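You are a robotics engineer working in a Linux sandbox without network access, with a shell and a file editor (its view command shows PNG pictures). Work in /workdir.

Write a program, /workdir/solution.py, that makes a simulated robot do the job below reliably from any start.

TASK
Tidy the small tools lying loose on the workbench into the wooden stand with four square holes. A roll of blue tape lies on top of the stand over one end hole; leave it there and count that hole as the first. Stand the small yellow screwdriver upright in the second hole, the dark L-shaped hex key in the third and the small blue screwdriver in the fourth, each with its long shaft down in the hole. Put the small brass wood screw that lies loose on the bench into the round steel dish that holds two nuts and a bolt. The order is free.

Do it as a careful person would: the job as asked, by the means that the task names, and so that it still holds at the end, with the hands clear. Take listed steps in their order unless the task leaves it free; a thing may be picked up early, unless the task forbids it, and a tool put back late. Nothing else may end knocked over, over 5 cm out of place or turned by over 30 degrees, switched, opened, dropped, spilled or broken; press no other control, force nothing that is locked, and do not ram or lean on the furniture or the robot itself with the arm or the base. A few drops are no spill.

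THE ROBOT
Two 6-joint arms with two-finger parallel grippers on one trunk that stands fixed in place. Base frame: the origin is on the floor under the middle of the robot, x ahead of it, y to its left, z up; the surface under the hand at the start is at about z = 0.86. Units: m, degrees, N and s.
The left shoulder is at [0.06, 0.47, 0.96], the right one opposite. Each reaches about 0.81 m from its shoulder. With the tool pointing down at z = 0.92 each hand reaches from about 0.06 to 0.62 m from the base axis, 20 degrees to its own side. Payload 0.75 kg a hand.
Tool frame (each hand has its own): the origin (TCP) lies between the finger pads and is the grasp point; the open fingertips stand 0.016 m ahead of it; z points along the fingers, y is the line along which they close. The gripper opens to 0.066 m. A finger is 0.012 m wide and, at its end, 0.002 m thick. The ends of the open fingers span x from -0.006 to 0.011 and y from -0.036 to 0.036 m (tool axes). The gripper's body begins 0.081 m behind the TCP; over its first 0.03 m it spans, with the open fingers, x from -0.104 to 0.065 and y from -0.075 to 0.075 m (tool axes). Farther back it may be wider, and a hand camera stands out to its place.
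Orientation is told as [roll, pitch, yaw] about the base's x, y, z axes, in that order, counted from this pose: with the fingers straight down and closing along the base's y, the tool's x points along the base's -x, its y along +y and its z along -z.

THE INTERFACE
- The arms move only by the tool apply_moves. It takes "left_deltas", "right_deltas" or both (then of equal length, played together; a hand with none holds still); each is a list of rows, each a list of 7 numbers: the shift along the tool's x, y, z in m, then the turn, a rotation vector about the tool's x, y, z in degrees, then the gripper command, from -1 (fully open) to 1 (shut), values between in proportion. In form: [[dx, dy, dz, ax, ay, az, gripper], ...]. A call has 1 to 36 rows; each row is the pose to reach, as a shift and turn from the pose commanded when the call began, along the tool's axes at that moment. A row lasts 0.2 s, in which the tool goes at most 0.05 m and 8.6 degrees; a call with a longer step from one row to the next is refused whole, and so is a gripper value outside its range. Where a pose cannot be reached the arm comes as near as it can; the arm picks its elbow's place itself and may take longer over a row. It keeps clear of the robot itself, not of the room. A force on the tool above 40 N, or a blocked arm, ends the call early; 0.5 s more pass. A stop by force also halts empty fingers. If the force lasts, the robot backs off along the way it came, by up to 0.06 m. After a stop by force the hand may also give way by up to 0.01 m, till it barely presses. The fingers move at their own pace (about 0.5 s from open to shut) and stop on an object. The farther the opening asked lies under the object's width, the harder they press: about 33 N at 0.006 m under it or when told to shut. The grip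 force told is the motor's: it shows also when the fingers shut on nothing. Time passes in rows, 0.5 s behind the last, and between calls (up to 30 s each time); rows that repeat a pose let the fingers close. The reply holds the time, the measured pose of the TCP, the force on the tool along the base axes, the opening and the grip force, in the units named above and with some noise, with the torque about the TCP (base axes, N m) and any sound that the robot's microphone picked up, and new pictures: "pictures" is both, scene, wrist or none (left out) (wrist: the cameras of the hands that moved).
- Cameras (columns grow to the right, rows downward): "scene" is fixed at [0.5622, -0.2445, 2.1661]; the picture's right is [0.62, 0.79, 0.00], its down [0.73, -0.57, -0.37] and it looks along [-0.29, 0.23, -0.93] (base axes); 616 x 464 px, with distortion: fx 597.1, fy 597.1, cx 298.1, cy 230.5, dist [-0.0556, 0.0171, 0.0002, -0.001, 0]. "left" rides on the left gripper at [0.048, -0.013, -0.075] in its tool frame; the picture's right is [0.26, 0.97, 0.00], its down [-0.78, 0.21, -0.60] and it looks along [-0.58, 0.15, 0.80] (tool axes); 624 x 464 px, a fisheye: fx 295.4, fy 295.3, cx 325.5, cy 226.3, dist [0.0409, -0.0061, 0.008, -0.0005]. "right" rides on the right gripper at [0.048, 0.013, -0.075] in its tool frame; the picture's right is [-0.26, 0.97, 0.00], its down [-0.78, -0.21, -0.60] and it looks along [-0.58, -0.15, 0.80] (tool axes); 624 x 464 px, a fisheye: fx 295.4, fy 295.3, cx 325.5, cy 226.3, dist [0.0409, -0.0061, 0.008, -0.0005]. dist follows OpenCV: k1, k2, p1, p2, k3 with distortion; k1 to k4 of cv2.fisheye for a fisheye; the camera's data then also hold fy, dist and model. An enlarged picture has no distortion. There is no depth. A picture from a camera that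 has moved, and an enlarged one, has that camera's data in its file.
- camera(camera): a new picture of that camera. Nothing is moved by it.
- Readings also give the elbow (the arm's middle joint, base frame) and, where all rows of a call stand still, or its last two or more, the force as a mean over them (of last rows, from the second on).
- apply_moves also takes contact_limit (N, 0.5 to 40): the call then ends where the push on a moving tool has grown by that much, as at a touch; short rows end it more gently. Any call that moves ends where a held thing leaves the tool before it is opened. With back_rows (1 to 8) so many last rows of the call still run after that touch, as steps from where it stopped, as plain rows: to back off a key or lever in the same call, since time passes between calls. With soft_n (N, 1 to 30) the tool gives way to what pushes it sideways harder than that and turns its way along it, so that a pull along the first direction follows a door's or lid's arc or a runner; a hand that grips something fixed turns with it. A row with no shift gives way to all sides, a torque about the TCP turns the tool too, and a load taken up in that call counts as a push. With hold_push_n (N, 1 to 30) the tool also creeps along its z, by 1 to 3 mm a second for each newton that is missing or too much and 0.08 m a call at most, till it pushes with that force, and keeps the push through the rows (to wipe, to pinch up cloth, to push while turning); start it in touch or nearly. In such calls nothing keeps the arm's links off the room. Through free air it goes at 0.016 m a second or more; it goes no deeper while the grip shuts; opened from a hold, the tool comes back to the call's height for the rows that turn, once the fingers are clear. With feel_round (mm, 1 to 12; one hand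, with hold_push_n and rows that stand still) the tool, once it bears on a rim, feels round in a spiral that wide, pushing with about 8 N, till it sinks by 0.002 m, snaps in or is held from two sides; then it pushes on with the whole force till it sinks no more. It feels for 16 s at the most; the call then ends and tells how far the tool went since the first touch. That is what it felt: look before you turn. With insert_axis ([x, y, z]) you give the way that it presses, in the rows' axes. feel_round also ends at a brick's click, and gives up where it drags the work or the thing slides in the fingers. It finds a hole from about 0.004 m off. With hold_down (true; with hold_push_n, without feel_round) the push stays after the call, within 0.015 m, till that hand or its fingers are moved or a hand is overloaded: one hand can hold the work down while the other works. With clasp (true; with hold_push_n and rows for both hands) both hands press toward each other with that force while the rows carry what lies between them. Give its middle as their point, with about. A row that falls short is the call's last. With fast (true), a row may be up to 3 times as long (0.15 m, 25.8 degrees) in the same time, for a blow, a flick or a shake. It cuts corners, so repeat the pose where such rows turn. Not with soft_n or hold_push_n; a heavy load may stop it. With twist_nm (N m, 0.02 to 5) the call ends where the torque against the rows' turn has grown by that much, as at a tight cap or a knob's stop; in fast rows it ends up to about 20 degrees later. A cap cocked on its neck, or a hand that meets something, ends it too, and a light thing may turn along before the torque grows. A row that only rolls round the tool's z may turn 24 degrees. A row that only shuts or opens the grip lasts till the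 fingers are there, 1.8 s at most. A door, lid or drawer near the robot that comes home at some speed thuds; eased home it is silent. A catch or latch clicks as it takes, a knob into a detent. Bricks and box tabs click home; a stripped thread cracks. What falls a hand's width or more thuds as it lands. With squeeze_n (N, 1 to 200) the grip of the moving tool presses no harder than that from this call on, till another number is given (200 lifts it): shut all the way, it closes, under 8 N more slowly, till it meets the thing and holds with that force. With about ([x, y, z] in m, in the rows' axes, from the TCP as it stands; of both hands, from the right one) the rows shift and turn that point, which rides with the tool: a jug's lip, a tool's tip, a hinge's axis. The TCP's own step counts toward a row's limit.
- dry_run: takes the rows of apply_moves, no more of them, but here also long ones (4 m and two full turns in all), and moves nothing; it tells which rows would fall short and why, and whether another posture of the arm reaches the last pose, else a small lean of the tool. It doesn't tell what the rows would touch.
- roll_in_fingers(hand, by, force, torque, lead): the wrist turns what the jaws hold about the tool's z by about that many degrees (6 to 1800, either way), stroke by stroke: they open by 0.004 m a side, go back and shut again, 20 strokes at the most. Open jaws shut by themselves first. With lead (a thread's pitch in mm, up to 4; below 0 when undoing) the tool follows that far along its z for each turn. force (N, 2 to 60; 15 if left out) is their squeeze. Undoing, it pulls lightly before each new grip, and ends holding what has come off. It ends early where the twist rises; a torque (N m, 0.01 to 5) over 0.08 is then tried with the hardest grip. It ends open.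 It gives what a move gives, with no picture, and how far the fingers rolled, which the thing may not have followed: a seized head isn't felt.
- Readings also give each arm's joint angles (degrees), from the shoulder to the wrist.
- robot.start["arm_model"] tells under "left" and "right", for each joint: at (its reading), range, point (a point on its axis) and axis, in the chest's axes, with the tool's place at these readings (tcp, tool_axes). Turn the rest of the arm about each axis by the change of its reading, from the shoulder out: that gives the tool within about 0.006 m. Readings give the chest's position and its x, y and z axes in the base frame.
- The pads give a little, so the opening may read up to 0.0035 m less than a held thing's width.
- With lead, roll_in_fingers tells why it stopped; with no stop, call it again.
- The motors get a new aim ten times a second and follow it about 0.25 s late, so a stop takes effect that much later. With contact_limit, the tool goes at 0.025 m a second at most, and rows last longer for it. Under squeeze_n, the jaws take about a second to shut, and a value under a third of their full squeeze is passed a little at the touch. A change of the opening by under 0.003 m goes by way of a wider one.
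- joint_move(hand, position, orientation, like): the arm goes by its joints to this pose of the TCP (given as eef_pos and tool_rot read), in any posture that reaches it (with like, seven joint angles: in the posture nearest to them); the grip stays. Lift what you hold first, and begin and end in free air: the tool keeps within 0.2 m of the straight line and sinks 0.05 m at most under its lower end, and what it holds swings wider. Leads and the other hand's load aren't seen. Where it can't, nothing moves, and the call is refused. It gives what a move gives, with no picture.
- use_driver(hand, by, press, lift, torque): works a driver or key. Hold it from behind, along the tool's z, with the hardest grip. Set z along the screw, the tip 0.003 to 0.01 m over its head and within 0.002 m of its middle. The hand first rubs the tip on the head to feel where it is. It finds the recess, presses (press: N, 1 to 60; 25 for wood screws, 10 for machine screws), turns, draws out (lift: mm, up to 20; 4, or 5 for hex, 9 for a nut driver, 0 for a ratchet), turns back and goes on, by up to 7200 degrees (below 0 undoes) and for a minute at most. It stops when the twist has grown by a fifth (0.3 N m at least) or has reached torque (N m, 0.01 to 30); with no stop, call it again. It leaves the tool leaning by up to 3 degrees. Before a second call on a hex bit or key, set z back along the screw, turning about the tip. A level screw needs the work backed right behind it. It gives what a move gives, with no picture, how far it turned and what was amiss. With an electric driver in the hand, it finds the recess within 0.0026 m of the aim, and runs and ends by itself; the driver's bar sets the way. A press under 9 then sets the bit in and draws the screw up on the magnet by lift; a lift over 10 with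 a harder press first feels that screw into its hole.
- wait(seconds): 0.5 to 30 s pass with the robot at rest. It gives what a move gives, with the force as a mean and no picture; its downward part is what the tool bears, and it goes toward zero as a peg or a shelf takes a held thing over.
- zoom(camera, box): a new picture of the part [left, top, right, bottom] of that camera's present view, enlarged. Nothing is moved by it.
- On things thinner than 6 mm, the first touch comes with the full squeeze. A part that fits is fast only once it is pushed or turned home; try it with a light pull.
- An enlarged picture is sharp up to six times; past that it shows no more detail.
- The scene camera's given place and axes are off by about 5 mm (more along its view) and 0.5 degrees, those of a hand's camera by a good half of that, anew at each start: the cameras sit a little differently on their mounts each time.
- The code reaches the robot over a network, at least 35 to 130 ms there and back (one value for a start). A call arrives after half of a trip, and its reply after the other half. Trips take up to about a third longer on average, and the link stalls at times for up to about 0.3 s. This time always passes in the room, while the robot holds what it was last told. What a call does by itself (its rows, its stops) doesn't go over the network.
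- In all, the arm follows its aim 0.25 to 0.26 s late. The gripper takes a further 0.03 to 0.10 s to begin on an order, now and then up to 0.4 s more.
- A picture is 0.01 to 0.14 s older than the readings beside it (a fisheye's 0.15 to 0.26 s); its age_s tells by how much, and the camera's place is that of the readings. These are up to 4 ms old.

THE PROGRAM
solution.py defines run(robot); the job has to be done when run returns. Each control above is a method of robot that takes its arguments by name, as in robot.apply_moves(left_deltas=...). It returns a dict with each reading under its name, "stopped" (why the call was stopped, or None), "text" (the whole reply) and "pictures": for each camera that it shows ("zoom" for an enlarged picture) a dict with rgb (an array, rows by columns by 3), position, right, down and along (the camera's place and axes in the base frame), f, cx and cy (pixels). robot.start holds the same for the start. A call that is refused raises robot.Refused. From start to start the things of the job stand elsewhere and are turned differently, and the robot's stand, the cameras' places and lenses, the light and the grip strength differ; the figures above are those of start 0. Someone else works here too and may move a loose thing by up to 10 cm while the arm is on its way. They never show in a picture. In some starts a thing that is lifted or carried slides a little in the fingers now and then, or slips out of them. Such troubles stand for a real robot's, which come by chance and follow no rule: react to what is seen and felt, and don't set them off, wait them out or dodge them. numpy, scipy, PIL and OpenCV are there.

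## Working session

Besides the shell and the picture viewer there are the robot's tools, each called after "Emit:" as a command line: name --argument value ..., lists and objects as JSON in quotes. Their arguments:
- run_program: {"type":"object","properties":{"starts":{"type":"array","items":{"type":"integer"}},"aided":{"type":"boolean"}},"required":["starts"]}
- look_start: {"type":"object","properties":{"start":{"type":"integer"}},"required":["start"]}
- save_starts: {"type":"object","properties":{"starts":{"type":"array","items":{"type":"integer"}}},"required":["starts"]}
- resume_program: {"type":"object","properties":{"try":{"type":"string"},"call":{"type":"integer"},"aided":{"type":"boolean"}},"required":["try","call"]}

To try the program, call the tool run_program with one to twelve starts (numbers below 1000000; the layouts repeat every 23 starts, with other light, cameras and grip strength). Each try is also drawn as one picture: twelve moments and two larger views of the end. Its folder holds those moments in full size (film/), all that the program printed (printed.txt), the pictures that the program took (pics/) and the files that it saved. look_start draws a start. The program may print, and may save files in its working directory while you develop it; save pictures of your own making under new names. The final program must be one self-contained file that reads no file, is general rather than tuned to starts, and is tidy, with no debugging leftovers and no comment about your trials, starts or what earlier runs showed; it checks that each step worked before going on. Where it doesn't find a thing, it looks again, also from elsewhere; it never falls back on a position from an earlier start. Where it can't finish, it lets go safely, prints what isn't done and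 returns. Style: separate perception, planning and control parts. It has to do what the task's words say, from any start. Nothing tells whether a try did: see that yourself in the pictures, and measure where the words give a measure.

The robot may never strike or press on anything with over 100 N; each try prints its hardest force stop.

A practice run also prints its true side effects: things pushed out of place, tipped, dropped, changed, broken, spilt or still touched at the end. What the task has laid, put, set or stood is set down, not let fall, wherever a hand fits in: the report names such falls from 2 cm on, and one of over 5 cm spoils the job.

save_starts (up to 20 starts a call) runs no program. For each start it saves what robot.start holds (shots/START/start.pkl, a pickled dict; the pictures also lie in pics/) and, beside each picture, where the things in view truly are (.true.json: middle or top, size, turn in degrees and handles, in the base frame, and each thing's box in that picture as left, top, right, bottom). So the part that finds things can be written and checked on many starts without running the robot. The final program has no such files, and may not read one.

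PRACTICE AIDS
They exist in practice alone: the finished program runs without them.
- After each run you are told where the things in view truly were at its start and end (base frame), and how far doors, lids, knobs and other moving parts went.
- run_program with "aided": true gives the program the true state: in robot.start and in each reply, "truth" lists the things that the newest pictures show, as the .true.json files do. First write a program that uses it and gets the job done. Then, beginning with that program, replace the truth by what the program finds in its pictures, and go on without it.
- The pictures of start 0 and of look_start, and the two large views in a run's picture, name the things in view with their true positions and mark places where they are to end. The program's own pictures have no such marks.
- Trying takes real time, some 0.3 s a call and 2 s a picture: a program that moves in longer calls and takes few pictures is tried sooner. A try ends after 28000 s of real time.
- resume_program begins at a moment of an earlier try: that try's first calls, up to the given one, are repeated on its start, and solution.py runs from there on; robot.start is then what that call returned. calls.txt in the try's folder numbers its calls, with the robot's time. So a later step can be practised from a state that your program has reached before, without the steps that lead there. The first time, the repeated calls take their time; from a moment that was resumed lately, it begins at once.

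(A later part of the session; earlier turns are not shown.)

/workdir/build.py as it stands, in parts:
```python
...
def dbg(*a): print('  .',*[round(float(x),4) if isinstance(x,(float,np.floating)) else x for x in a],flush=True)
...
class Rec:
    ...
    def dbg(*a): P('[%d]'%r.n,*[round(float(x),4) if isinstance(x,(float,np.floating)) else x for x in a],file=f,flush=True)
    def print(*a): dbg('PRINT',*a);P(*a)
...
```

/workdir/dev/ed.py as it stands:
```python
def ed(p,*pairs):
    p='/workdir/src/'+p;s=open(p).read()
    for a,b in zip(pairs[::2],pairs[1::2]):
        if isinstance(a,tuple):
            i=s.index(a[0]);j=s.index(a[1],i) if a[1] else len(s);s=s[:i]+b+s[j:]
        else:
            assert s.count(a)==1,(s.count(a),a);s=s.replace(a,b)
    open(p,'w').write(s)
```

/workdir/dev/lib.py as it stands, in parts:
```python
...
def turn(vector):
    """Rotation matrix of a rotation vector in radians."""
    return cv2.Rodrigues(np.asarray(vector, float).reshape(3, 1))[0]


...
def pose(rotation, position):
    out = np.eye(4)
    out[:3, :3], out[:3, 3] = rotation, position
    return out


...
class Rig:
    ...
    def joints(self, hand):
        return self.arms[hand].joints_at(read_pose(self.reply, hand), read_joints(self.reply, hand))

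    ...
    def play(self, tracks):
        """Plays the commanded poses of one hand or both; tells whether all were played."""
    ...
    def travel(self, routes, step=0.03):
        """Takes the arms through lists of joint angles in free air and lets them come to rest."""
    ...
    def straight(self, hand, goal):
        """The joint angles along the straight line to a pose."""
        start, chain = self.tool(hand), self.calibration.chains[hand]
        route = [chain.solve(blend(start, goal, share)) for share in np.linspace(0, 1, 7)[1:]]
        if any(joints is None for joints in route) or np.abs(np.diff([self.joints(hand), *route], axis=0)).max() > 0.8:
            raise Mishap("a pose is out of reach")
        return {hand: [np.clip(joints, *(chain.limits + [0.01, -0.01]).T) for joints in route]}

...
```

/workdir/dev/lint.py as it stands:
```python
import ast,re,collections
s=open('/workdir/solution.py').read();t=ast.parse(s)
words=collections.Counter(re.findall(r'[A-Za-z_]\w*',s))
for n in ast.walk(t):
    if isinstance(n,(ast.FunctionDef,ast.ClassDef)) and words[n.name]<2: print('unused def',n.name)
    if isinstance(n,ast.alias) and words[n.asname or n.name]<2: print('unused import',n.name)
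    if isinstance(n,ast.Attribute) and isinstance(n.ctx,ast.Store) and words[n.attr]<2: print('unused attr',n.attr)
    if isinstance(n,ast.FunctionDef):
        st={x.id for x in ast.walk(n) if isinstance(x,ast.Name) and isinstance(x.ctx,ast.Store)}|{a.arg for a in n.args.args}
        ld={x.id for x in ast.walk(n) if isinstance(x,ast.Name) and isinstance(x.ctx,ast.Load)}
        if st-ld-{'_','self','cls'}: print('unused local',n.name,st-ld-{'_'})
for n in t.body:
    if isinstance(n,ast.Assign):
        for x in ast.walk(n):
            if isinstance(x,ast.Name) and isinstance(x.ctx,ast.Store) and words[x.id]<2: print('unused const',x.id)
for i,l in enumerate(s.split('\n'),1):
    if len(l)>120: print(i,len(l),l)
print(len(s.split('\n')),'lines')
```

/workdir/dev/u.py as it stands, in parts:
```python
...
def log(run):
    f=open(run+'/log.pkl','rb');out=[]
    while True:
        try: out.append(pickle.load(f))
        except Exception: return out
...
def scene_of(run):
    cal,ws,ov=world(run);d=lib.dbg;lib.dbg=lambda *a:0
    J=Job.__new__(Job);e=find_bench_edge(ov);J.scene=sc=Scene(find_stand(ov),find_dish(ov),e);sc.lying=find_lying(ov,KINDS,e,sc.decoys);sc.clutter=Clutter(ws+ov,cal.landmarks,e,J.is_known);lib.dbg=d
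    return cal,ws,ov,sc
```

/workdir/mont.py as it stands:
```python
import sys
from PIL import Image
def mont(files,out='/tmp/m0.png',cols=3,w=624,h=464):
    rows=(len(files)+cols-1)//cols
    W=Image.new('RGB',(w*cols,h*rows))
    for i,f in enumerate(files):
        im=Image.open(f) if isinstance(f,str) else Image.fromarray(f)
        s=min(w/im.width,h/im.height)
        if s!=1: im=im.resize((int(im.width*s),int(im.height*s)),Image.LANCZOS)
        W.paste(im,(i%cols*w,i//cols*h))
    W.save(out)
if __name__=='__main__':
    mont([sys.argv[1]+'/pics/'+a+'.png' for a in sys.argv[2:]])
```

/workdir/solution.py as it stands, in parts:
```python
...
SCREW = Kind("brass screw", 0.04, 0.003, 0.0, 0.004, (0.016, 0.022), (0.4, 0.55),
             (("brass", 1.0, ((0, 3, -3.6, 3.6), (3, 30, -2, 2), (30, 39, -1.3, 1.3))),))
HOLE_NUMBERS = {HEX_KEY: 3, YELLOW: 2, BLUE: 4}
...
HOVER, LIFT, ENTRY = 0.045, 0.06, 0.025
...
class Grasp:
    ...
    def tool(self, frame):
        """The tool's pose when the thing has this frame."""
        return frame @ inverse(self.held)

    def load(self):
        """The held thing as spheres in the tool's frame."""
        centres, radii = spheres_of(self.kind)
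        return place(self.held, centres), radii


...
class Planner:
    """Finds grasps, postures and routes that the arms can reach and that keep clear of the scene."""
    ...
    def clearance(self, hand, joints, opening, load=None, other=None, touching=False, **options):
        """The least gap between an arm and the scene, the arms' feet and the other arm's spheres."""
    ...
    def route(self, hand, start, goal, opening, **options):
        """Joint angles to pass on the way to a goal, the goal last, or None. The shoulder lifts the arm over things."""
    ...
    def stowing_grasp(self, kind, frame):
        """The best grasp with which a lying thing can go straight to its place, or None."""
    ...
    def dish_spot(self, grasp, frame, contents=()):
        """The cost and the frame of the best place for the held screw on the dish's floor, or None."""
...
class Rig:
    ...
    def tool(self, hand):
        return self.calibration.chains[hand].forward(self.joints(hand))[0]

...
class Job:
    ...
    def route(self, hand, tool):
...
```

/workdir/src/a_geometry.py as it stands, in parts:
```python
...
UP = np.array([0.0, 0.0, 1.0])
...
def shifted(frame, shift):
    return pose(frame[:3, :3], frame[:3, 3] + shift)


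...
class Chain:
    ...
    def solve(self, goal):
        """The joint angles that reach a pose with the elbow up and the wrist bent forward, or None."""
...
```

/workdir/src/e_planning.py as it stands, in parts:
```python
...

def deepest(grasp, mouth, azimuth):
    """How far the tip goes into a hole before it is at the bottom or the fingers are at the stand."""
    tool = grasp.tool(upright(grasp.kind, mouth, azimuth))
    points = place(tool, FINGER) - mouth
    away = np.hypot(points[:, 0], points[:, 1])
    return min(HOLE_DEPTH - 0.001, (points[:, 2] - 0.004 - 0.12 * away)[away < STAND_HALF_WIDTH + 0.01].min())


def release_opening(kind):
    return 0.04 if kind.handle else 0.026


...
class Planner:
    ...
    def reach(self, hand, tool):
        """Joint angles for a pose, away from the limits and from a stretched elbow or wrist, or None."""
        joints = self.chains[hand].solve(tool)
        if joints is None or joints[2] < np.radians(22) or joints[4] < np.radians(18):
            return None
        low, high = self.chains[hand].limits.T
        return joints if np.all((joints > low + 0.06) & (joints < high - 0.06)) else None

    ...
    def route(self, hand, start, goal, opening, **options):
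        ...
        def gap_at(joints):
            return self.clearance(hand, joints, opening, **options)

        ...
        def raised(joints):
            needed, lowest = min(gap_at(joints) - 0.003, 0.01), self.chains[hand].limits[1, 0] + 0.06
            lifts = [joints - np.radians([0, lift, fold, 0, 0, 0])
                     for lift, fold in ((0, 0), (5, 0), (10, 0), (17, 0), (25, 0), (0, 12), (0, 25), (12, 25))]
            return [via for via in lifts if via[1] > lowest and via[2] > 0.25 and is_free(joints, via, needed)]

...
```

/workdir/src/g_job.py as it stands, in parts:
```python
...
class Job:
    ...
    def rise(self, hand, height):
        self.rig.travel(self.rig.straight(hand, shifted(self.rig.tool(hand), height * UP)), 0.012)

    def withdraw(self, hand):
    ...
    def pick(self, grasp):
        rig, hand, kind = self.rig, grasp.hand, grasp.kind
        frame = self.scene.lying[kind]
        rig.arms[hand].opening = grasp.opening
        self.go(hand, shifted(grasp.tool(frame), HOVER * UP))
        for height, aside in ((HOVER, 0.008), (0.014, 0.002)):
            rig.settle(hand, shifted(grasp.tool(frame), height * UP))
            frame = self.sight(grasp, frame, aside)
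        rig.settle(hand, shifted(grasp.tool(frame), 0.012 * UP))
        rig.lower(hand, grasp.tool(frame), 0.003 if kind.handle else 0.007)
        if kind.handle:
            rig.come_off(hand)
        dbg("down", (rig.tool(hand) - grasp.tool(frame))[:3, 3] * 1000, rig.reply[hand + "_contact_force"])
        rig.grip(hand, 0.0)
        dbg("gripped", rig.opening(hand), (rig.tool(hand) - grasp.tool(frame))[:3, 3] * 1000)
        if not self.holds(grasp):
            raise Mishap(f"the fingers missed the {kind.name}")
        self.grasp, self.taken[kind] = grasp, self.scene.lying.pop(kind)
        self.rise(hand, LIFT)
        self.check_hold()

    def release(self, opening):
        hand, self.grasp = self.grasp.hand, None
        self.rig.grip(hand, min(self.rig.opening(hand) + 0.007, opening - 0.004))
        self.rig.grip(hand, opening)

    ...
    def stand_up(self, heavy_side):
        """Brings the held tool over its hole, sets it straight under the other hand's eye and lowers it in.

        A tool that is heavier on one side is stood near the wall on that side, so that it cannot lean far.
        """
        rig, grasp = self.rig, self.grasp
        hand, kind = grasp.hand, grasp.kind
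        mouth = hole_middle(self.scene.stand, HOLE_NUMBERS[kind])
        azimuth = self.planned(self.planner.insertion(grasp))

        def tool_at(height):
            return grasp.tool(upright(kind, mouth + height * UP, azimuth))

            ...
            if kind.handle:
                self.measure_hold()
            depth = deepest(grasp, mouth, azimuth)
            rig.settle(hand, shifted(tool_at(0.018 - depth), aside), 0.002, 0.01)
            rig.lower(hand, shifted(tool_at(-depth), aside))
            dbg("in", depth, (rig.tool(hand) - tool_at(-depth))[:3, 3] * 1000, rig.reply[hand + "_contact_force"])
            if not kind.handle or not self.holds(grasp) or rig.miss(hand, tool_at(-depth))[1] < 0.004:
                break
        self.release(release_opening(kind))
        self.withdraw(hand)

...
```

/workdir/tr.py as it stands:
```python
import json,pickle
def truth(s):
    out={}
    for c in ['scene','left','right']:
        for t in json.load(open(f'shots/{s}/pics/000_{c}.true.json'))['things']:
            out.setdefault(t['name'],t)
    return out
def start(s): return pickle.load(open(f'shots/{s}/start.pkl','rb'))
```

```bash
cd /workdir && cat dev/tk.py dev/end.py; python dev/tk.py 019_start147 blue | tail -22; grep -n "grasp blue" -A75 runs/019_start147/dbg.txt | grep -v settle | cut -c1-160 | tail -32
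```

```text
from u import *
L=log(glob.glob('/workdir/runs/'+sys.argv[1])[0]);last={}
for i,(n,k,r) in enumerate(L):
    if isinstance(r,str) or not r.get('truth'): continue
    T=r['truth'];T=T['things'] if isinstance(T,dict) and 'things' in T else T
    for t in T:
        if any(a in t['name'] for a in sys.argv[2:]):
            v=(t.get('centre') or t.get('top'),t.get('yaw'),t.get('tilt'))
            if last.get(t['name'])!=v: print(i,t['name'],*v);last[t['name']]=v
from u import *
for run in sorted(glob.glob('/workdir/runs/'+sys.argv[1])):
    L=log(run);cur={};tr=[]
    for n,k,r in L:
        if not isinstance(r,str) and r.get('truth'):
            T=r['truth'];T=T['things'] if isinstance(T,dict) else T
            cur.update({t['name']:t for t in T})
            h=cur.get('stout hex key')
            if h and h['tilt']>60 and h['centre'][2]>.925: rel=h
    c=np.array(cur['tool stand']['centre'])+[0,-.039,0]
    print(run[14:],[cur[n]['tilt'] for n in ('stout hex key','yellow screwdriver','blue screwdriver')],'rel',np.round(1000*(rel['centre']-c)),rel['tilt'],'end',np.round(1000*(h['centre']-c)),h['yaw'])
print(h)
0 blue screwdriver [0.399, -0.31, 0.868] 7.0 0
165 blue screwdriver [0.399, -0.312, 0.869] 8.0 0
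166 blue screwdriver [0.398, -0.313, 0.926] 8.0 1
167 blue screwdriver [0.441, -0.153, 1.023] 81.0 58
168 blue screwdriver [0.449, -0.076, 1.059] -137.0 89
169 blue screwdriver [0.449, -0.075, 1.059] -140.0 89
170 blue screwdriver [0.449, -0.075, 1.059] -142.0 89
172 blue screwdriver [0.448, -0.076, 1.035] -129.0 89
174 blue screwdriver [0.45, -0.076, 1.007] -113.0 90
175 blue screwdriver [0.45, -0.076, 1.007] -114.0 90
176 blue screwdriver [0.448, -0.077, 0.964] -124.0 89
177 blue screwdriver [0.449, -0.076, 0.956] -108.0 90
178 blue screwdriver [0.449, -0.076, 0.955] -106.0 90
179 blue screwdriver [0.449, -0.076, 0.952] -107.0 90
180 blue screwdriver [0.449, -0.076, 0.951] -108.0 90
181 blue screwdriver [0.449, -0.076, 0.949] -109.0 90
182 blue screwdriver [0.45, -0.074, 0.949] -119.0 89
183 blue screwdriver [0.456, -0.07, 0.945] -135.0 76
116-[179] lower 3.6 5.13
117-[180] lower 2.3 5.21
118-[181] lower 0.7 5.42
119-[181] in 0.077 [0.592 0.777 0.708] [-0.4, 0.8, 4.7]
120-[200] dish 0.7203 [0.339 0.44  0.902]
121-[200] restand 0.7207 [-0.4    0.002  0.   ]
122-[201] in hole hex key 49.0
123-[202] in hole yellow screwdriver 376.25
124-[203] in hole blue screwdriver 469.75
125-[203] search brass screw [0.74 0.68]
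126-[203] found 0.7469 [0.56  0.187 0.863] -177.5
127-[203] grasp brass screw left 6.0598 [-1.  0.  0.] 0.014
129-[209] sight 0.7102 [0.    1.535 0.   ] -0.5
133-[213] sight 0.597 [ 0.477 -0.351  0.   ] -2.5
134-[215] lower 5.9 2.42
135-[216] lower 4.3 2.9
136-[217] lower 2.9 6.7
137-[218] lower 2.9 8.04
138-[219] down [1.664 0.27  2.876] [13.6, -7.8, 5.2]
139-[220] gripped 0.0025 [1.867 0.474 2.976]
140-[224] dish 0.7053 [0.343 0.441 0.902]
141-[224] dish off [4. 1. 0.]
144-[228] lower 3.6 7.45
145-[229] lower 2.1 7.52
146-[230] lower -0.0 9.66
147-[245] dish 0.7178 [0.339 0.44  0.902]
148-[245] restand 0.7213 [0. 0. 0.]
149-[246] in hole hex key 51.5
150-[247] in hole yellow screwdriver 377.75
151-[248] in hole blue screwdriver 471.25
152-[249] PRINT Everything is put away.
153-[249] cpu 65.7234
```

```bash
cd /workdir && cat > dev/end2.py <<'E'
from u import *
import os
for run in sorted(glob.glob('/workdir/runs/'+sys.argv[1])):
    if not os.path.exists(run+'/log.pkl'): continue
    L=log(run);cur={}
    for n,k,r in L:
        if not isinstance(r,str) and r.get('truth'):
            T=r['truth'];T=T['things'] if isinstance(T,dict) else T
            cur.update({t['name']:t for t in T})
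    if 'tool stand' not in cur: continue
    c=np.array(cur['tool stand']['centre'])
    print(run[14:],*[f"| {cur[n]['tilt']} {np.round(1000*(np.array(cur[n]['centre'])-c-[0,dy,0])).astype(int)}" for n,dy in (('stout hex key',-.039),('yellow screwdriver',.028),('blue screwdriver',-.106))])
E
python dev/end2.py '01[0-9]_*'
```

```text
010_start15 | 74 [ 8  0 12] | 93 [-4  1 39] | 94 [-6  1 44]
010_start16 | 83 [10 -6 13] | 96 [-4  0 39] | 94 [-5 -5 44]
010_start17 | 73 [ 4  2 13] | 95 [-4  4 38] | 93 [-5 -5 44]
010_start18 | 74 [ 5  2 13] | 92 [-4 -3 39] | 82 [ 6  6 43]
010_start20 | 76 [ 1 11 13] | 85 [ 4 -2 39] | 82 [ 6  6 43]
010_start21 | 73 [ 8  0 12] | 92 [-4  0 39] | 94 [-5  5 44]
010_start22 | 73 [ 7  1 12] | 92 [-4  1 39] | 94 [-5  5 44]
010_start27 | 72 [ 7  1 12] | 93 [-4 -2 39] | 91 [-6  6 44]
010_start32 | 75 [ 5  2 13] | 92 [-4 -2 39] | 83 [ 6  6 43]
010_start42 | 88 [ 8  7 12] | 92 [-4 -1 39] | 84 [ 6  6 44]
011_start44 | 83 [ 8 11 13] | 85 [ 4  0 39] | 93 [-5  5 44]
011_start47 | 90 [-11   9  13] | 84 [ 4  1 38] | 93 [-6 -6 44]
011_start52 | 80 [ 6 14 13] | 93 [-4 -2 39] | 94 [-6 -6 44]
011_start56 | 81 [ 5 14 13] | 94 [-4  1 39] | 94 [-5 -5 44]
011_start59 | 90 [ 6 13 13] | 94 [-4  0 39] | 85 [ 6 -6 44]
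011_start61 | 83 [ 9 10 14] | 93 [-4 -1 39] | 95 [-5  0 44]
012_start65 | 90 [12 11 13] | 84 [ 4  1 38] | 94 [-6 -6 44]
012_start66 | 82 [ 8  9 13] | 94 [-4 -1 39] | 84 [ 6  6 44]
012_start70 | 82 [ 5 12 12] | 85 [ 4  0 39] | 84 [ 5 -5 44]
012_start73 | 82 [ 8 12 13] | 86 [ 4  1 39] | 84 [ 5 -6 44]
012_start78 | 82 [ 8 10 13] | 85 [ 4 -3 39] | 84 [ 6 -6 44]
012_start79 | 85 [ 9 13 14] | 87 [ 4 -1 39] | 84 [ 6 -1 44]
012_start81 | 90 [-11  15  13] | 95 [-4  1 39] | 85 [ 6 -1 44]
012_start88 | 90 [ 6  8 13] | 89 [-1 -4 39] | 93 [-6  6 44]
013_start71 | 0 [-141    3  -42] | 1 [-154   61  -35] | 0 [ -51 -187  -37]
013_start74 | 0 [-142    8  -42] | 1 [-137  127  -35] | 0 [ -48 -286  -37]
014_start71 | 79 [ 4  8 12] | 92 [-4 -1 39] | 85 [ 6 -3 44]
014_start74 | 71 [ 4  2 12] | 92 [-4  2 39] | 76 [ 6 -6 42]
015_start77 | 78 [ 7  2 14] | 92 [-4 -1 39] | 91 [-3 -6 44]
015_start80 | 81 [ 6 13 14] | 85 [ 4 -2 39] | 82 [ 6 -6 43]
015_start82 | 80 [ 7  9 13] | 94 [-4  2 39] | 94 [-5 -5 44]
015_start83 | 0 [-140  -32  -42] | 1 [-154   42  -35] | 0 [ -72 -141  -37]
015_start84 | 84 [ 9 12 14] | 87 [ 4  1 39] | 96 [-6 -6 44]
015_start85 | 78 [10  0 13] | 93 [-4  0 39] | 83 [ 6  1 44]
015_start86 | 81 [ 7  2 14] | 85 [ 4 -1 39] | 85 [ 6 -2 44]
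015_start94 | 90 [ 8  8 12] | 84 [ 4  2 38] | 83 [ 6  6 44]
015_start95 | 83 [ 8 12 14] | 92 [-4  0 39] | 93 [-6  6 44]
015_start97 | 79 [ 6  9 13] | 1 [-137  127  -35] | 0 [ -48 -286  -37]
015_start98 | 75 [ 2 10 12] | 85 [ 4 -3 39] | 92 [-6 -6 44]
015_start99 | 85 [ 8 13 13] | 87 [ 4 -1 39] | 90 [-2 -6 44]
017_start101 | 84 [ 8 12 14] | 84 [ 4 -1 38] | 85 [ 6  5 44]
017_start109 | 82 [ 7 11 14] | 85 [ 4  0 39] | 86 [ 6 -6 44]
019_start147 | 82 [ 5 12 14] | 93 [-4 -3 39] | 76 [ 6  6 40]
```

```bash
cd /workdir && cat > dev/end3.py <<'E'
from u import *
import os
for run in sorted(glob.glob('/workdir/runs/'+sys.argv[1])):
    if not os.path.exists(run+'/log.pkl'): continue
    L=log(run);cur={};tr=[];on=False
    for n,k,r in L:
        if not isinstance(r,str) and r.get('truth'):
            T=r['truth'];T=T['things'] if isinstance(T,dict) else T
            cur.update({t['name']:t for t in T})
            b=cur.get('blue screwdriver')
            if b and 'tool stand' in cur and b['tilt']>60 and b['centre'][2]<.96 and n=='apply_moves':
                c=np.array(cur['tool stand']['centre'])+[0,-.106,0]
                h=[x for x in ('left','right') if x+'_deltas' in k][0]
                tr.append((round(r[h+'_opening']*1000),b['tilt'],*np.round(1000*(np.array(b['centre'])-c)).astype(int).tolist()))
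    if not tr: continue
    i=next((i for i,t in enumerate(tr) if t[0]>tr[0][0]+3),None)
    if i: print(run[14:],*tr[i-1:i+int(sys.argv[2])])
E
python dev/end3.py '01[0-9]_*' 3
```

```text
010_start15 (17, 91, -2, 0, 44) (23, 94, -6, 1, 44) (40, 94, -6, 1, 44) (40, 94, -6, 1, 44)
010_start16 (16, 90, 0, -1, 44) (23, 94, -5, -3, 44) (40, 94, -5, -5, 44) (40, 94, -5, -5, 44)
010_start17 (16, 90, -2, 1, 45) (23, 91, -2, 0, 44) (40, 93, -5, -6, 44) (40, 93, -6, -5, 44)
010_start18 (16, 90, -2, 0, 46) (23, 82, 6, 3, 44) (40, 82, 6, 6, 43) (40, 82, 6, 6, 43)
010_start20 (16, 90, -3, 0, 44) (23, 89, -3, 2, 44) (40, 82, 6, 6, 43) (40, 82, 6, 6, 43)
010_start21 (16, 91, -1, -1, 45) (23, 94, -5, 2, 44) (40, 94, -5, 5, 44) (40, 94, -5, 5, 44)
010_start22 (16, 91, -2, -1, 44) (23, 94, -5, 1, 44) (40, 94, -5, 5, 44) (40, 94, -5, 5, 44)
010_start27 (16, 90, -4, 1, 44) (23, 91, -6, 3, 44) (40, 91, -6, 6, 44) (40, 91, -6, 6, 44)
010_start32 (16, 90, -3, -1, 45) (23, 89, -1, 1, 44) (40, 83, 6, 6, 43) (40, 83, 6, 6, 43)
010_start42 (16, 90, -1, 0, 45) (23, 89, -1, 2, 44) (40, 84, 6, 6, 44) (40, 84, 6, 6, 44)
011_start44 (16, 90, -2, -1, 45) (23, 93, -5, 0, 44) (40, 93, -5, 5, 44) (40, 93, -6, 4, 44)
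011_start47 (16, 91, -3, 0, 45) (23, 93, -5, -2, 44) (40, 93, -5, -5, 44) (40, 93, -5, -6, 44)
011_start52 (16, 90, -2, 2, 44) (23, 90, -2, 0, 44) (40, 93, -5, -5, 44) (40, 93, -6, -4, 44)
011_start56 (16, 91, -2, 0, 45) (23, 94, -5, -3, 44) (40, 94, -5, -5, 44) (40, 94, -5, -5, 44)
011_start59 (16, 90, 0, -1, 45) (23, 85, 5, -3, 44) (40, 85, 6, -6, 44) (40, 85, 6, -6, 44)
011_start61 (16, 92, -1, 0, 45) (23, 95, -5, 0, 44) (40, 95, -5, 0, 44) (40, 95, -5, 0, 44)
012_start65 (16, 90, 0, 0, 45) (23, 94, -6, -1, 44) (40, 94, -6, -6, 44) (40, 94, -6, -6, 44)
012_start66 (16, 90, -2, 0, 44) (23, 87, 3, 2, 44) (40, 84, 6, 6, 44) (40, 84, 6, 6, 44)
012_start70 (16, 89, -1, 2, 45) (23, 84, 5, 1, 44) (40, 84, 5, -4, 44) (40, 84, 5, -5, 44)
012_start73 (16, 89, -1, -1, 44) (23, 85, 5, -3, 44) (40, 84, 5, -6, 44) (40, 84, 5, -6, 44)
012_start78 (16, 90, -1, 1, 44) (23, 84, 6, -1, 44) (40, 84, 6, -6, 44) (40, 84, 6, -6, 44)
012_start79 (16, 90, -2, 2, 44) (23, 84, 6, -1, 44) (40, 84, 6, -1, 44) (40, 84, 6, -1, 44)
012_start81 (16, 90, 0, 0, 45) (23, 85, 6, -1, 44) (40, 85, 6, -1, 44) (40, 85, 6, -1, 44)
012_start88 (16, 90, -1, 0, 46) (23, 91, -3, 2, 44) (40, 93, -6, 6, 44) (40, 93, -6, 6, 44)
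014_start71 (16, 89, 0, -2, 45) (23, 85, 6, -3, 44) (40, 85, 6, -3, 44) (40, 85, 6, -3, 44)
014_start74 (16, 90, -2, 0, 44) (23, 76, 6, -6, 42) (40, 76, 6, -6, 42) (40, 76, 6, -6, 42)
015_start77 (16, 90, -2, 0, 46) (23, 90, -2, -2, 44) (40, 91, -3, -6, 44) (40, 91, -3, -6, 44)
015_start80 (16, 90, -3, 0, 45) (23, 82, 6, -4, 44) (40, 82, 6, -6, 43) (40, 82, 6, -6, 43)
015_start82 (16, 90, -1, 1, 46) (23, 93, -5, 0, 44) (40, 94, -5, -5, 44) (40, 94, -6, -5, 44)
015_start84 (17, 92, -1, 0, 46) (24, 96, -6, -3, 44) (40, 96, -6, -6, 44) (40, 96, -6, -6, 44)
015_start85 (17, 90, -1, 0, 45) (24, 83, 6, 1, 44) (40, 83, 6, 1, 44) (40, 83, 6, 1, 44)
015_start86 (16, 90, 0, 0, 45) (23, 85, 6, -2, 44) (40, 85, 6, -2, 44) (40, 85, 6, -2, 44)
015_start94 (16, 90, -2, 0, 46) (23, 89, -1, 2, 44) (40, 83, 6, 6, 44) (40, 83, 6, 6, 44)
015_start95 (16, 90, -2, 1, 44) (23, 93, -6, 3, 44) (40, 93, -6, 6, 44) (40, 93, -6, 6, 44)
015_start98 (16, 90, -3, 0, 45) (23, 92, -6, -1, 44) (40, 92, -6, -6, 44) (40, 92, -6, -6, 44)
015_start99 (16, 90, -2, -1, 46) (23, 90, -2, -2, 44) (40, 90, -2, -6, 44) (40, 90, -2, -6, 44)
017_start101 (16, 90, -1, 1, 44) (23, 89, 0, 2, 44) (40, 85, 6, 5, 44) (40, 85, 6, 5, 44)
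017_start109 (16, 90, 0, -2, 45) (23, 90, 1, -3, 44) (40, 86, 6, -6, 44) (40, 86, 6, -6, 44)
019_start147 (16, 90, -1, 0, 44) (23, 89, 0, 2, 44) (40, 76, 6, 6, 40) (40, 76, 6, 6, 40)
```

```bash
cd /workdir && sed -n '200,304p' runs/018_start147/calls.txt | awk '{printf "%s:%s:%s ", $1,int($2),substr($4,1,3)}'; echo; ls runs/018_start147 runs/018_start147/film; ls runs/018_start147/pics | tail -60 | tr '\n' ' '
```

```text
200:360:zoo 201:360:zoo 202:360:zoo 203:360:zoo 204:360:zoo 205:360:zoo 206:361:zoo 207:361:zoo 208:362:zoo 209:362:zoo 210:362:zoo 211:365:zoo 212:370:app 213:374:app 214:376:app 215:378:app 216:379:app 217:380:app 218:382:app 219:382:cam 220:384:app 221:385:app 222:387:app 223:387:cam 224:388:app 225:390:app 226:392:app 227:393:app 228:395:app 229:396:app 230:397:app 231:399:app 232:400:app 233:401:app 234:403:app 235:405:app 236:407:app 237:409:app 238:411:app 239:412:app 240:413:app 241:415:app 242:416:app 243:418:app 244:423:app 245:427:app 246:429:app 247:429:zoo 248:429:zoo 249:429:zoo 250:429:zoo 251:430:zoo 252:430:zoo 253:430:zoo 254:430:zoo 255:430:zoo 256:430:zoo 257:431:zoo 258:431:zoo 259:431:zoo 260:431:zoo 261:435:zoo 262:439:app 263:444:app 264:446:app 265:447:app 266:447:cam 267:450:app 268:450:cam 269:451:app 270:453:app 271:455:app 272:456:app 273:457:app 274:459:app 275:460:app 276:462:app 277:464:app 278:469:app 279:472:app 280:472:cam 281:474:app 282:476:app 283:478:app 284:479:app 285:481:app 286:482:app 287:484:app 288:485:app 289:488:app 290:492:app 291:492:zoo 292:493:zoo 293:493:zoo 294:493:zoo 295:493:zoo 296:493:zoo 297:493:zoo 298:493:zoo 299:493:zoo 300:493:zoo 301:494:zoo 302:494:zoo 303:494:zoo 304:495:zoo 
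runs/018_start147:
calls.txt
film
film.png
pics
printed.txt
solution.py

runs/018_start147/film:
00_0s.png
01_29s.png
02_72s.png
03_98s.png
04_120s.png
05_153s.png
06_187s.png
07_241s.png
08_283s.png
09_355s.png
10_417s.png
11_495s.png
284_zoom.json 284_zoom.png 285_zoom.json 285_zoom.png 286_zoom.json 286_zoom.png 287_zoom.json 287_zoom.png 288_zoom.json 288_zoom.png 289_zoom.json 289_zoom.png 290_zoom.json 290_zoom.png 291_zoom.json 291_zoom.png 292_zoom.json 292_zoom.png 293_zoom.json 293_zoom.png 294_zoom.json 294_zoom.png 295_zoom.json 295_zoom.png 296_zoom.json 296_zoom.png 302_left.json 302_left.png 304_left.json 304_left.png 317_left.json 317_left.png 329_zoom.json 329_zoom.png 330_zoom.json 330_zoom.png 331_zoom.json 331_zoom.png 332_zoom.json 332_zoom.png 333_zoom.json 333_zoom.png 334_zoom.json 334_zoom.png 335_zoom.json 335_zoom.png 336_zoom.json 336_zoom.png 337_zoom.json 337_zoom.png 338_zoom.json 338_zoom.png 339_zoom.json 339_zoom.png 340_zoom.json 340_zoom.png 341_zoom.json 341_zoom.png 342_zoom.json 342_zoom.png 
```

```bash
cd /workdir && md5sum solution.py dev/solution_018.py && git status 2>/dev/null | head -3; cat > dev/w3.py <<'E'
from u import *
for run in sys.argv[1:]:
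    cal,ws,ov,sc=scene_of(run);P=Planner(cal,sc)
    f=sc.lying[SCREW];sc.lying={SCREW:f};sc.stowed=set(HOLE_NUMBERS)
    g=P.stowing_grasp(SCREW,f);spot=P.dish_spot(g,f)[1];sc.lying={}
    ch=P.chains[g.hand];print(run,g.hand,g.held[:3,0],round(g.cost,1))
    for h in (0,.03,.045,.06,.07):
        j=ch.solve(shifted(g.tool(f),h*UP));print('  h',h,np.degrees(j).round(),round(1000*P.clearance(g.hand,j,.003,g.load()),1))
    goal=ch.solve(shifted(g.tool(spot),LIFT*UP));print('  goal',np.degrees(goal).round(),round(1000*P.clearance(g.hand,goal,.003,g.load()),1),np.degrees(ch.limits).round().tolist())
    for d in ((0,0,0),(.004,0,0),(-.004,0,0),(0,.004,0),(0,-.004,0),(0,0,-.008),(-.004,0,-.008)):
        st=ch.solve(shifted(g.tool(f),LIFT*UP+np.array(d)));print('  ',d,round(1000*P.clearance(g.hand,st,.003,g.load()),1),P.route(g.hand,st,goal,.003,load=g.load()) is not None)
E
python build.py lib; python dev/w3.py 019_start147; sed -n '/^class Chain/,$p' src/a_geometry.py
```

```text
99710831e9dd4288fa1b2072fdbbcae5  solution.py
0f8dad395051d708df1aba92e1a95b49  dev/solution_018.py
019_start147 left [-1.  0.  0.] 6.1
  h 0 [  30.   54.   39.   -2.   89. -151.] -1.0
  h 0.03 [  30.   54.   34.   -2.   95. -151.] 21.8
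  h 0.045 [  30.   54.   30.   -2.   99. -151.] 28.2
  h 0.06 [  30.   56.   24.   -2.  103. -151.] 35.1
  h 0.07 [  30.   59.   16.   -2.  108. -151.] 40.0
  goal [   7.  -10.  123.   -2.   70. -157.] 33.0 [[-175.0, 175.0], [-104.0, 70.0], [2.0, 178.0], [-175.0, 175.0], [-105.0, 126.0], [-175.0, 175.0]]
   (0, 0, 0) 35.1 True
   (0.004, 0, 0) 36.5 False
   (-0.004, 0, 0) 34.3 True
   (0, 0.004, 0) 38.5 True
   (0, -0.004, 0) 31.9 True
   (0, 0, -0.008) 31.9 True
   (-0.004, 0, -0.008) 30.9 True
class Chain:
    """Kinematics of one arm from the robot's model, with offsets of its joints and a shift of its foot."""

    def __init__(self, start, hand, offsets=0.0, shift=0.0):
        model = start["arm_model"][hand]
        chest = pose(np.array(start["chest axes"], float).T, np.add(start["chest position"], shift))
        self.limits = np.radians(np.delete(model["range"], 2, axis=0))
        self.points = place(chest, np.delete(model["point"], 2, axis=0))
        self.axes = unit(np.delete(model["axis"], 2, axis=0) @ chest[:3, :3].T)
        self.tool = chest @ pose(nearest_rotation(np.array(model["tool_axes"]).T), model["tcp"])
        self.tool, self.points, self.axes = self.forward(offsets - np.radians(np.delete(model["at"], 2)))
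        ahead = np.cross(self.axes[1], UP)
        self.ahead = ahead * np.sign(ahead[0])
        self.wrist_axes = nearest_rotation(np.column_stack([*self.axes[3:5], np.cross(*self.axes[3:5])]))

    def forward(self, joints):
        """The tool's pose, and a point on each joint's axis with that axis."""
        rotation, shift = np.eye(3), np.zeros(3)
        points, axes = np.empty((6, 3)), np.empty((6, 3))
        for i, angle in enumerate(joints):
            points[i], axes[i] = rotation @ self.points[i] + shift, rotation @ self.axes[i]
            rotation = rotation @ turn(self.axes[i] * angle)
            shift = points[i] - rotation @ self.points[i]
        return pose(rotation, shift) @ self.tool, points, axes

    def solve(self, goal):
        """The joint angles that reach a pose with the elbow up and the wrist bent forward, or None."""
        axes, (shoulder, elbow, wrist) = self.axes, self.points[[1, 2, 4]]
        upper, lower = elbow - shoulder, wrist - elbow
        reach = place(goal @ inverse(self.tool), wrist) - shoulder
        bend = (reach @ reach - upper @ upper - lower @ lower) / (2 * np.linalg.norm(upper) * np.linalg.norm(lower))
        if abs(bend) >= 1:
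            return None
        first = angle_about(axes[0], self.ahead, reach)
        third = np.arccos(bend) - angle_about(axes[2], upper, lower)
        swivel, fold = turn(axes[0] * first), turn(axes[2] * third)
        second = angle_about(axes[1], upper + fold @ lower, swivel.T @ reach)
        rest = (swivel @ turn(axes[1] * second) @ fold).T @ goal[:3, :3] @ self.tool[:3, :3].T
        rest = self.wrist_axes.T @ rest @ self.wrist_axes
        lead = angle_about(axes[4], axes[3] * np.sign(axes[3] @ axes[5]), axes[5])
        rest = rest @ turn([0, lead, 0])
        return np.array([first, second, third, np.arctan2(rest[1, 0], -rest[2, 0]),
                         np.arccos(np.clip(rest[0, 0], -1, 1)) - lead,
                         np.arctan2(rest[0, 1], rest[0, 2]) * np.sign(axes[3] @ axes[5])])


def solid(sections, spacing):
    """Points that fill a body given by its cross sections (z, from x, to x, from y, to y)."""
    def spread(low, high):
        return np.linspace(low, high, int(np.max(np.abs(np.subtract(high, low))) / spacing) + 2)

    return np.array([(x, y, z) for one, other in zip(sections, sections[1:]) for z, x0, x1, y0, y1 in spread(one, other)
                     for x in spread(x0, x1) for y in spread(y0, y1)])


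FULL_OPENING = 0.066
FINGER = solid([(0.016, -0.002, 0.01, 0, 0.003), (-0.048, -0.03, 0.03, 0, 0.029), (-0.075, -0.025, 0.025, 0, 0.029)],
               0.012)
PALM = np.vstack([solid([(front, *section), (back, *section)], 0.02) for front, back, *section in (
    (-0.083, -0.102, -0.025, 0.022, -0.073, 0.073), (-0.1, -0.135, -0.06, 0.045, -0.02, 0.02),
    (-0.096, -0.137, -0.107, -0.06, -0.02, 0.02), (-0.075, -0.1, 0.035, 0.063, -0.03, 0.03))])


def fingers(opening):
    """The points of either finger in the tool's frame."""
    return [(FINGER + [0, opening / 2, 0]) * [1, side, 1] for side in (-1, 1)]


def attitude(yaw, pitch, roll):
    """The tool's axes when it is turned by so many degrees from fingers down; pitch raises them forward."""
    return Rotation.from_euler("xyz", [roll, -pitch, yaw], degrees=True).as_matrix() @ FINGERS_DOWN
```

```bash
cd /workdir && python - <<'E'
import sys,glob;sys.path[:0]=['/workdir','/workdir/dev']
from mont import mont
from PIL import Image
import numpy as np
f=sorted(glob.glob('runs/018_start147/pics/*_left.png'),key=lambda p:int(p.split('/')[-1].split('_')[0]))[-5:-1];print(f)
ims=[np.array(Image.open(p).convert('RGB')) for p in f]+[np.array(Image.open('runs/018_start147/film/10_417s.png').convert('RGB'))]
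mont(ims,cols=3,w=480,h=360)
import json
for p in f: d=json.load(open(p[:-3]+'json'));print({k:np.round(v,3).tolist() for k,v in d.items() if k in('position','along','right')} or d)
E
```

```text
['runs/018_start147/pics/252_left.png', 'runs/018_start147/pics/256_left.png', 'runs/018_start147/pics/302_left.png', 'runs/018_start147/pics/304_left.png']
{'position': [0.607, 0.202, 0.992], 'right': [0.24, -0.969, -0.054], 'along': [-0.599, -0.104, -0.794]}
{'position': [0.606, 0.201, 0.963], 'right': [0.24, -0.969, -0.048], 'along': [-0.596, -0.109, -0.796]}
{'position': [0.607, 0.206, 0.99], 'right': [0.261, -0.965, 0.007], 'along': [-0.598, -0.168, -0.784]}
{'position': [0.607, 0.204, 0.959], 'right': [0.253, -0.967, 0.016], 'along': [-0.598, -0.17, -0.784]}
```

View /tmp/m0.png

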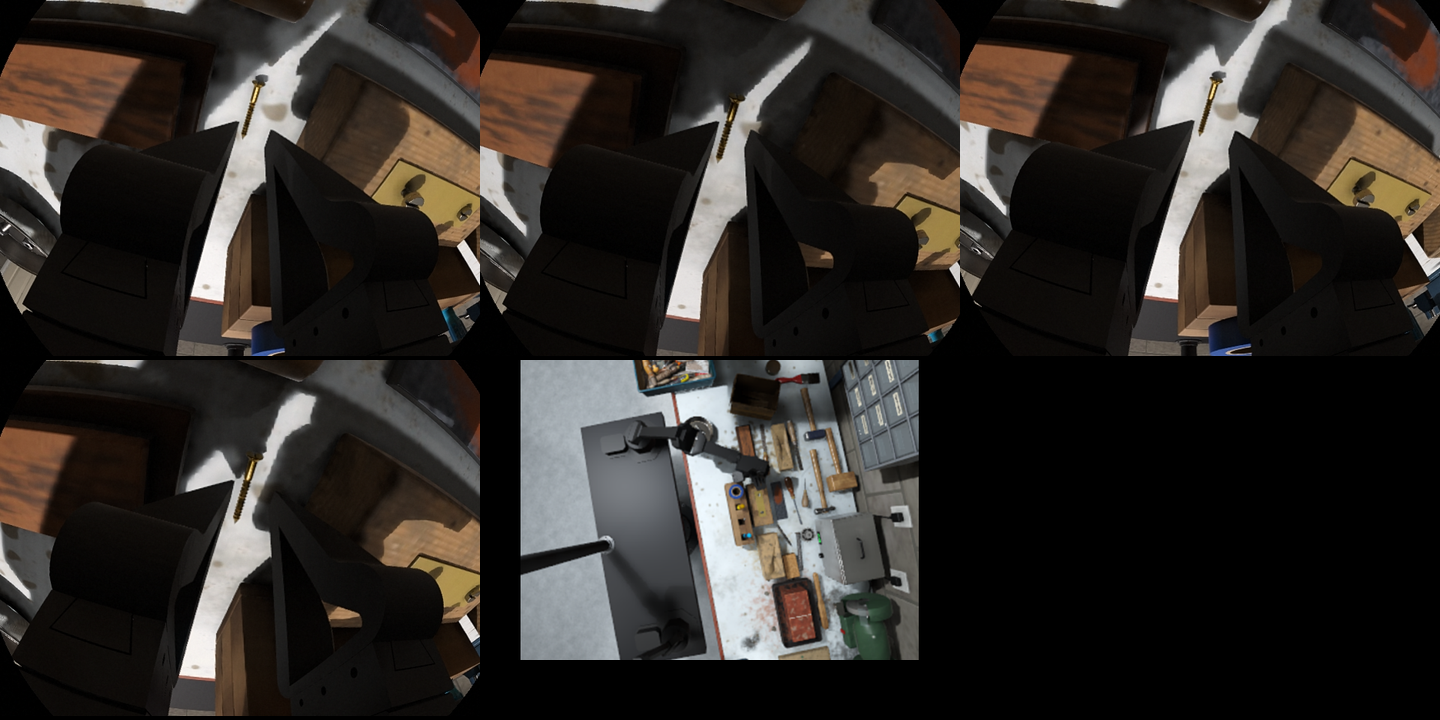

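```bash
cd /workdir && python - <<'E'
import sys;sys.path.insert(0,'/workdir/dev')
from ed import ed
ed('e_planning.py',
'''            needed, lowest = min(gap_at(joints) - 0.003, 0.01), self.chains[hand].limits[1, 0] + 0.06
''','''            needed = min(gap_at(joints) - 0.003, 0.01)
            lowest = np.minimum(joints[1:3], [self.chains[hand].limits[1, 0] + 0.06, 0.25])
''',
'if via[1] > lowest and via[2] > 0.25 and is_free','if np.all(via[1:3] >= lowest) and is_free',
'''def deepest(grasp''','''def leaning(kind, frame):
    """The frame of an upright thing after it is tipped about its tip toward the hand, as far as a hole has play."""
    return frame @ pose(turn(np.radians([0, 2.5, 0])), [kind.length, 0, 0]) @ pose(np.eye(3), [-kind.length, 0, 0])


def deepest(grasp''')
ed('g_job.py',
'''        self.rig.travel(self.rig.straight(hand, shifted(self.rig.tool(hand), height * UP)), 0.012)
''','''        """Lifts a hand straight up, by less where that would stretch its arm."""
        goals = [shifted(self.rig.tool(hand), share * height * UP) for share in (1, 0.85, 0.7)]
        goal = next((goal for goal in goals if self.planner.reach(hand, goal) is not None), goals[-1])
        self.rig.travel(self.rig.straight(hand, goal), 0.012)
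''',
'''        A tool that is heavier on one side is stood near the wall on that side, so that it cannot lean far.
''','''        So that it cannot tip far, a tool that is heavier on one side is stood near the wall on that side, and one
        with a handle is leaned on the near wall.
''',
'''        self.release(release_opening(kind))
''','''        if kind.handle:
            rig.travel(rig.straight(hand, grasp.tool(leaning(kind, rig.tool(hand) @ grasp.held))), 0.005)
            dbg("leaned", rig.reply[hand + "_contact_force"])
        self.release(release_opening(kind))
''')
E
python build.py lib && python dev/w3.py 019_start147 | tail -7 && python build.py final && python dev/lint.py && python build.py dev
```

```text
   (0, 0, 0) 35.1 True
   (0.004, 0, 0) 36.4 True
   (-0.004, 0, 0) 34.2 True
   (0, 0.004, 0) 38.4 True
   (0, -0.004, 0) 31.9 True
   (0, 0, -0.008) 31.8 True
   (-0.004, 0, -0.008) 30.8 True
1900 lines
```

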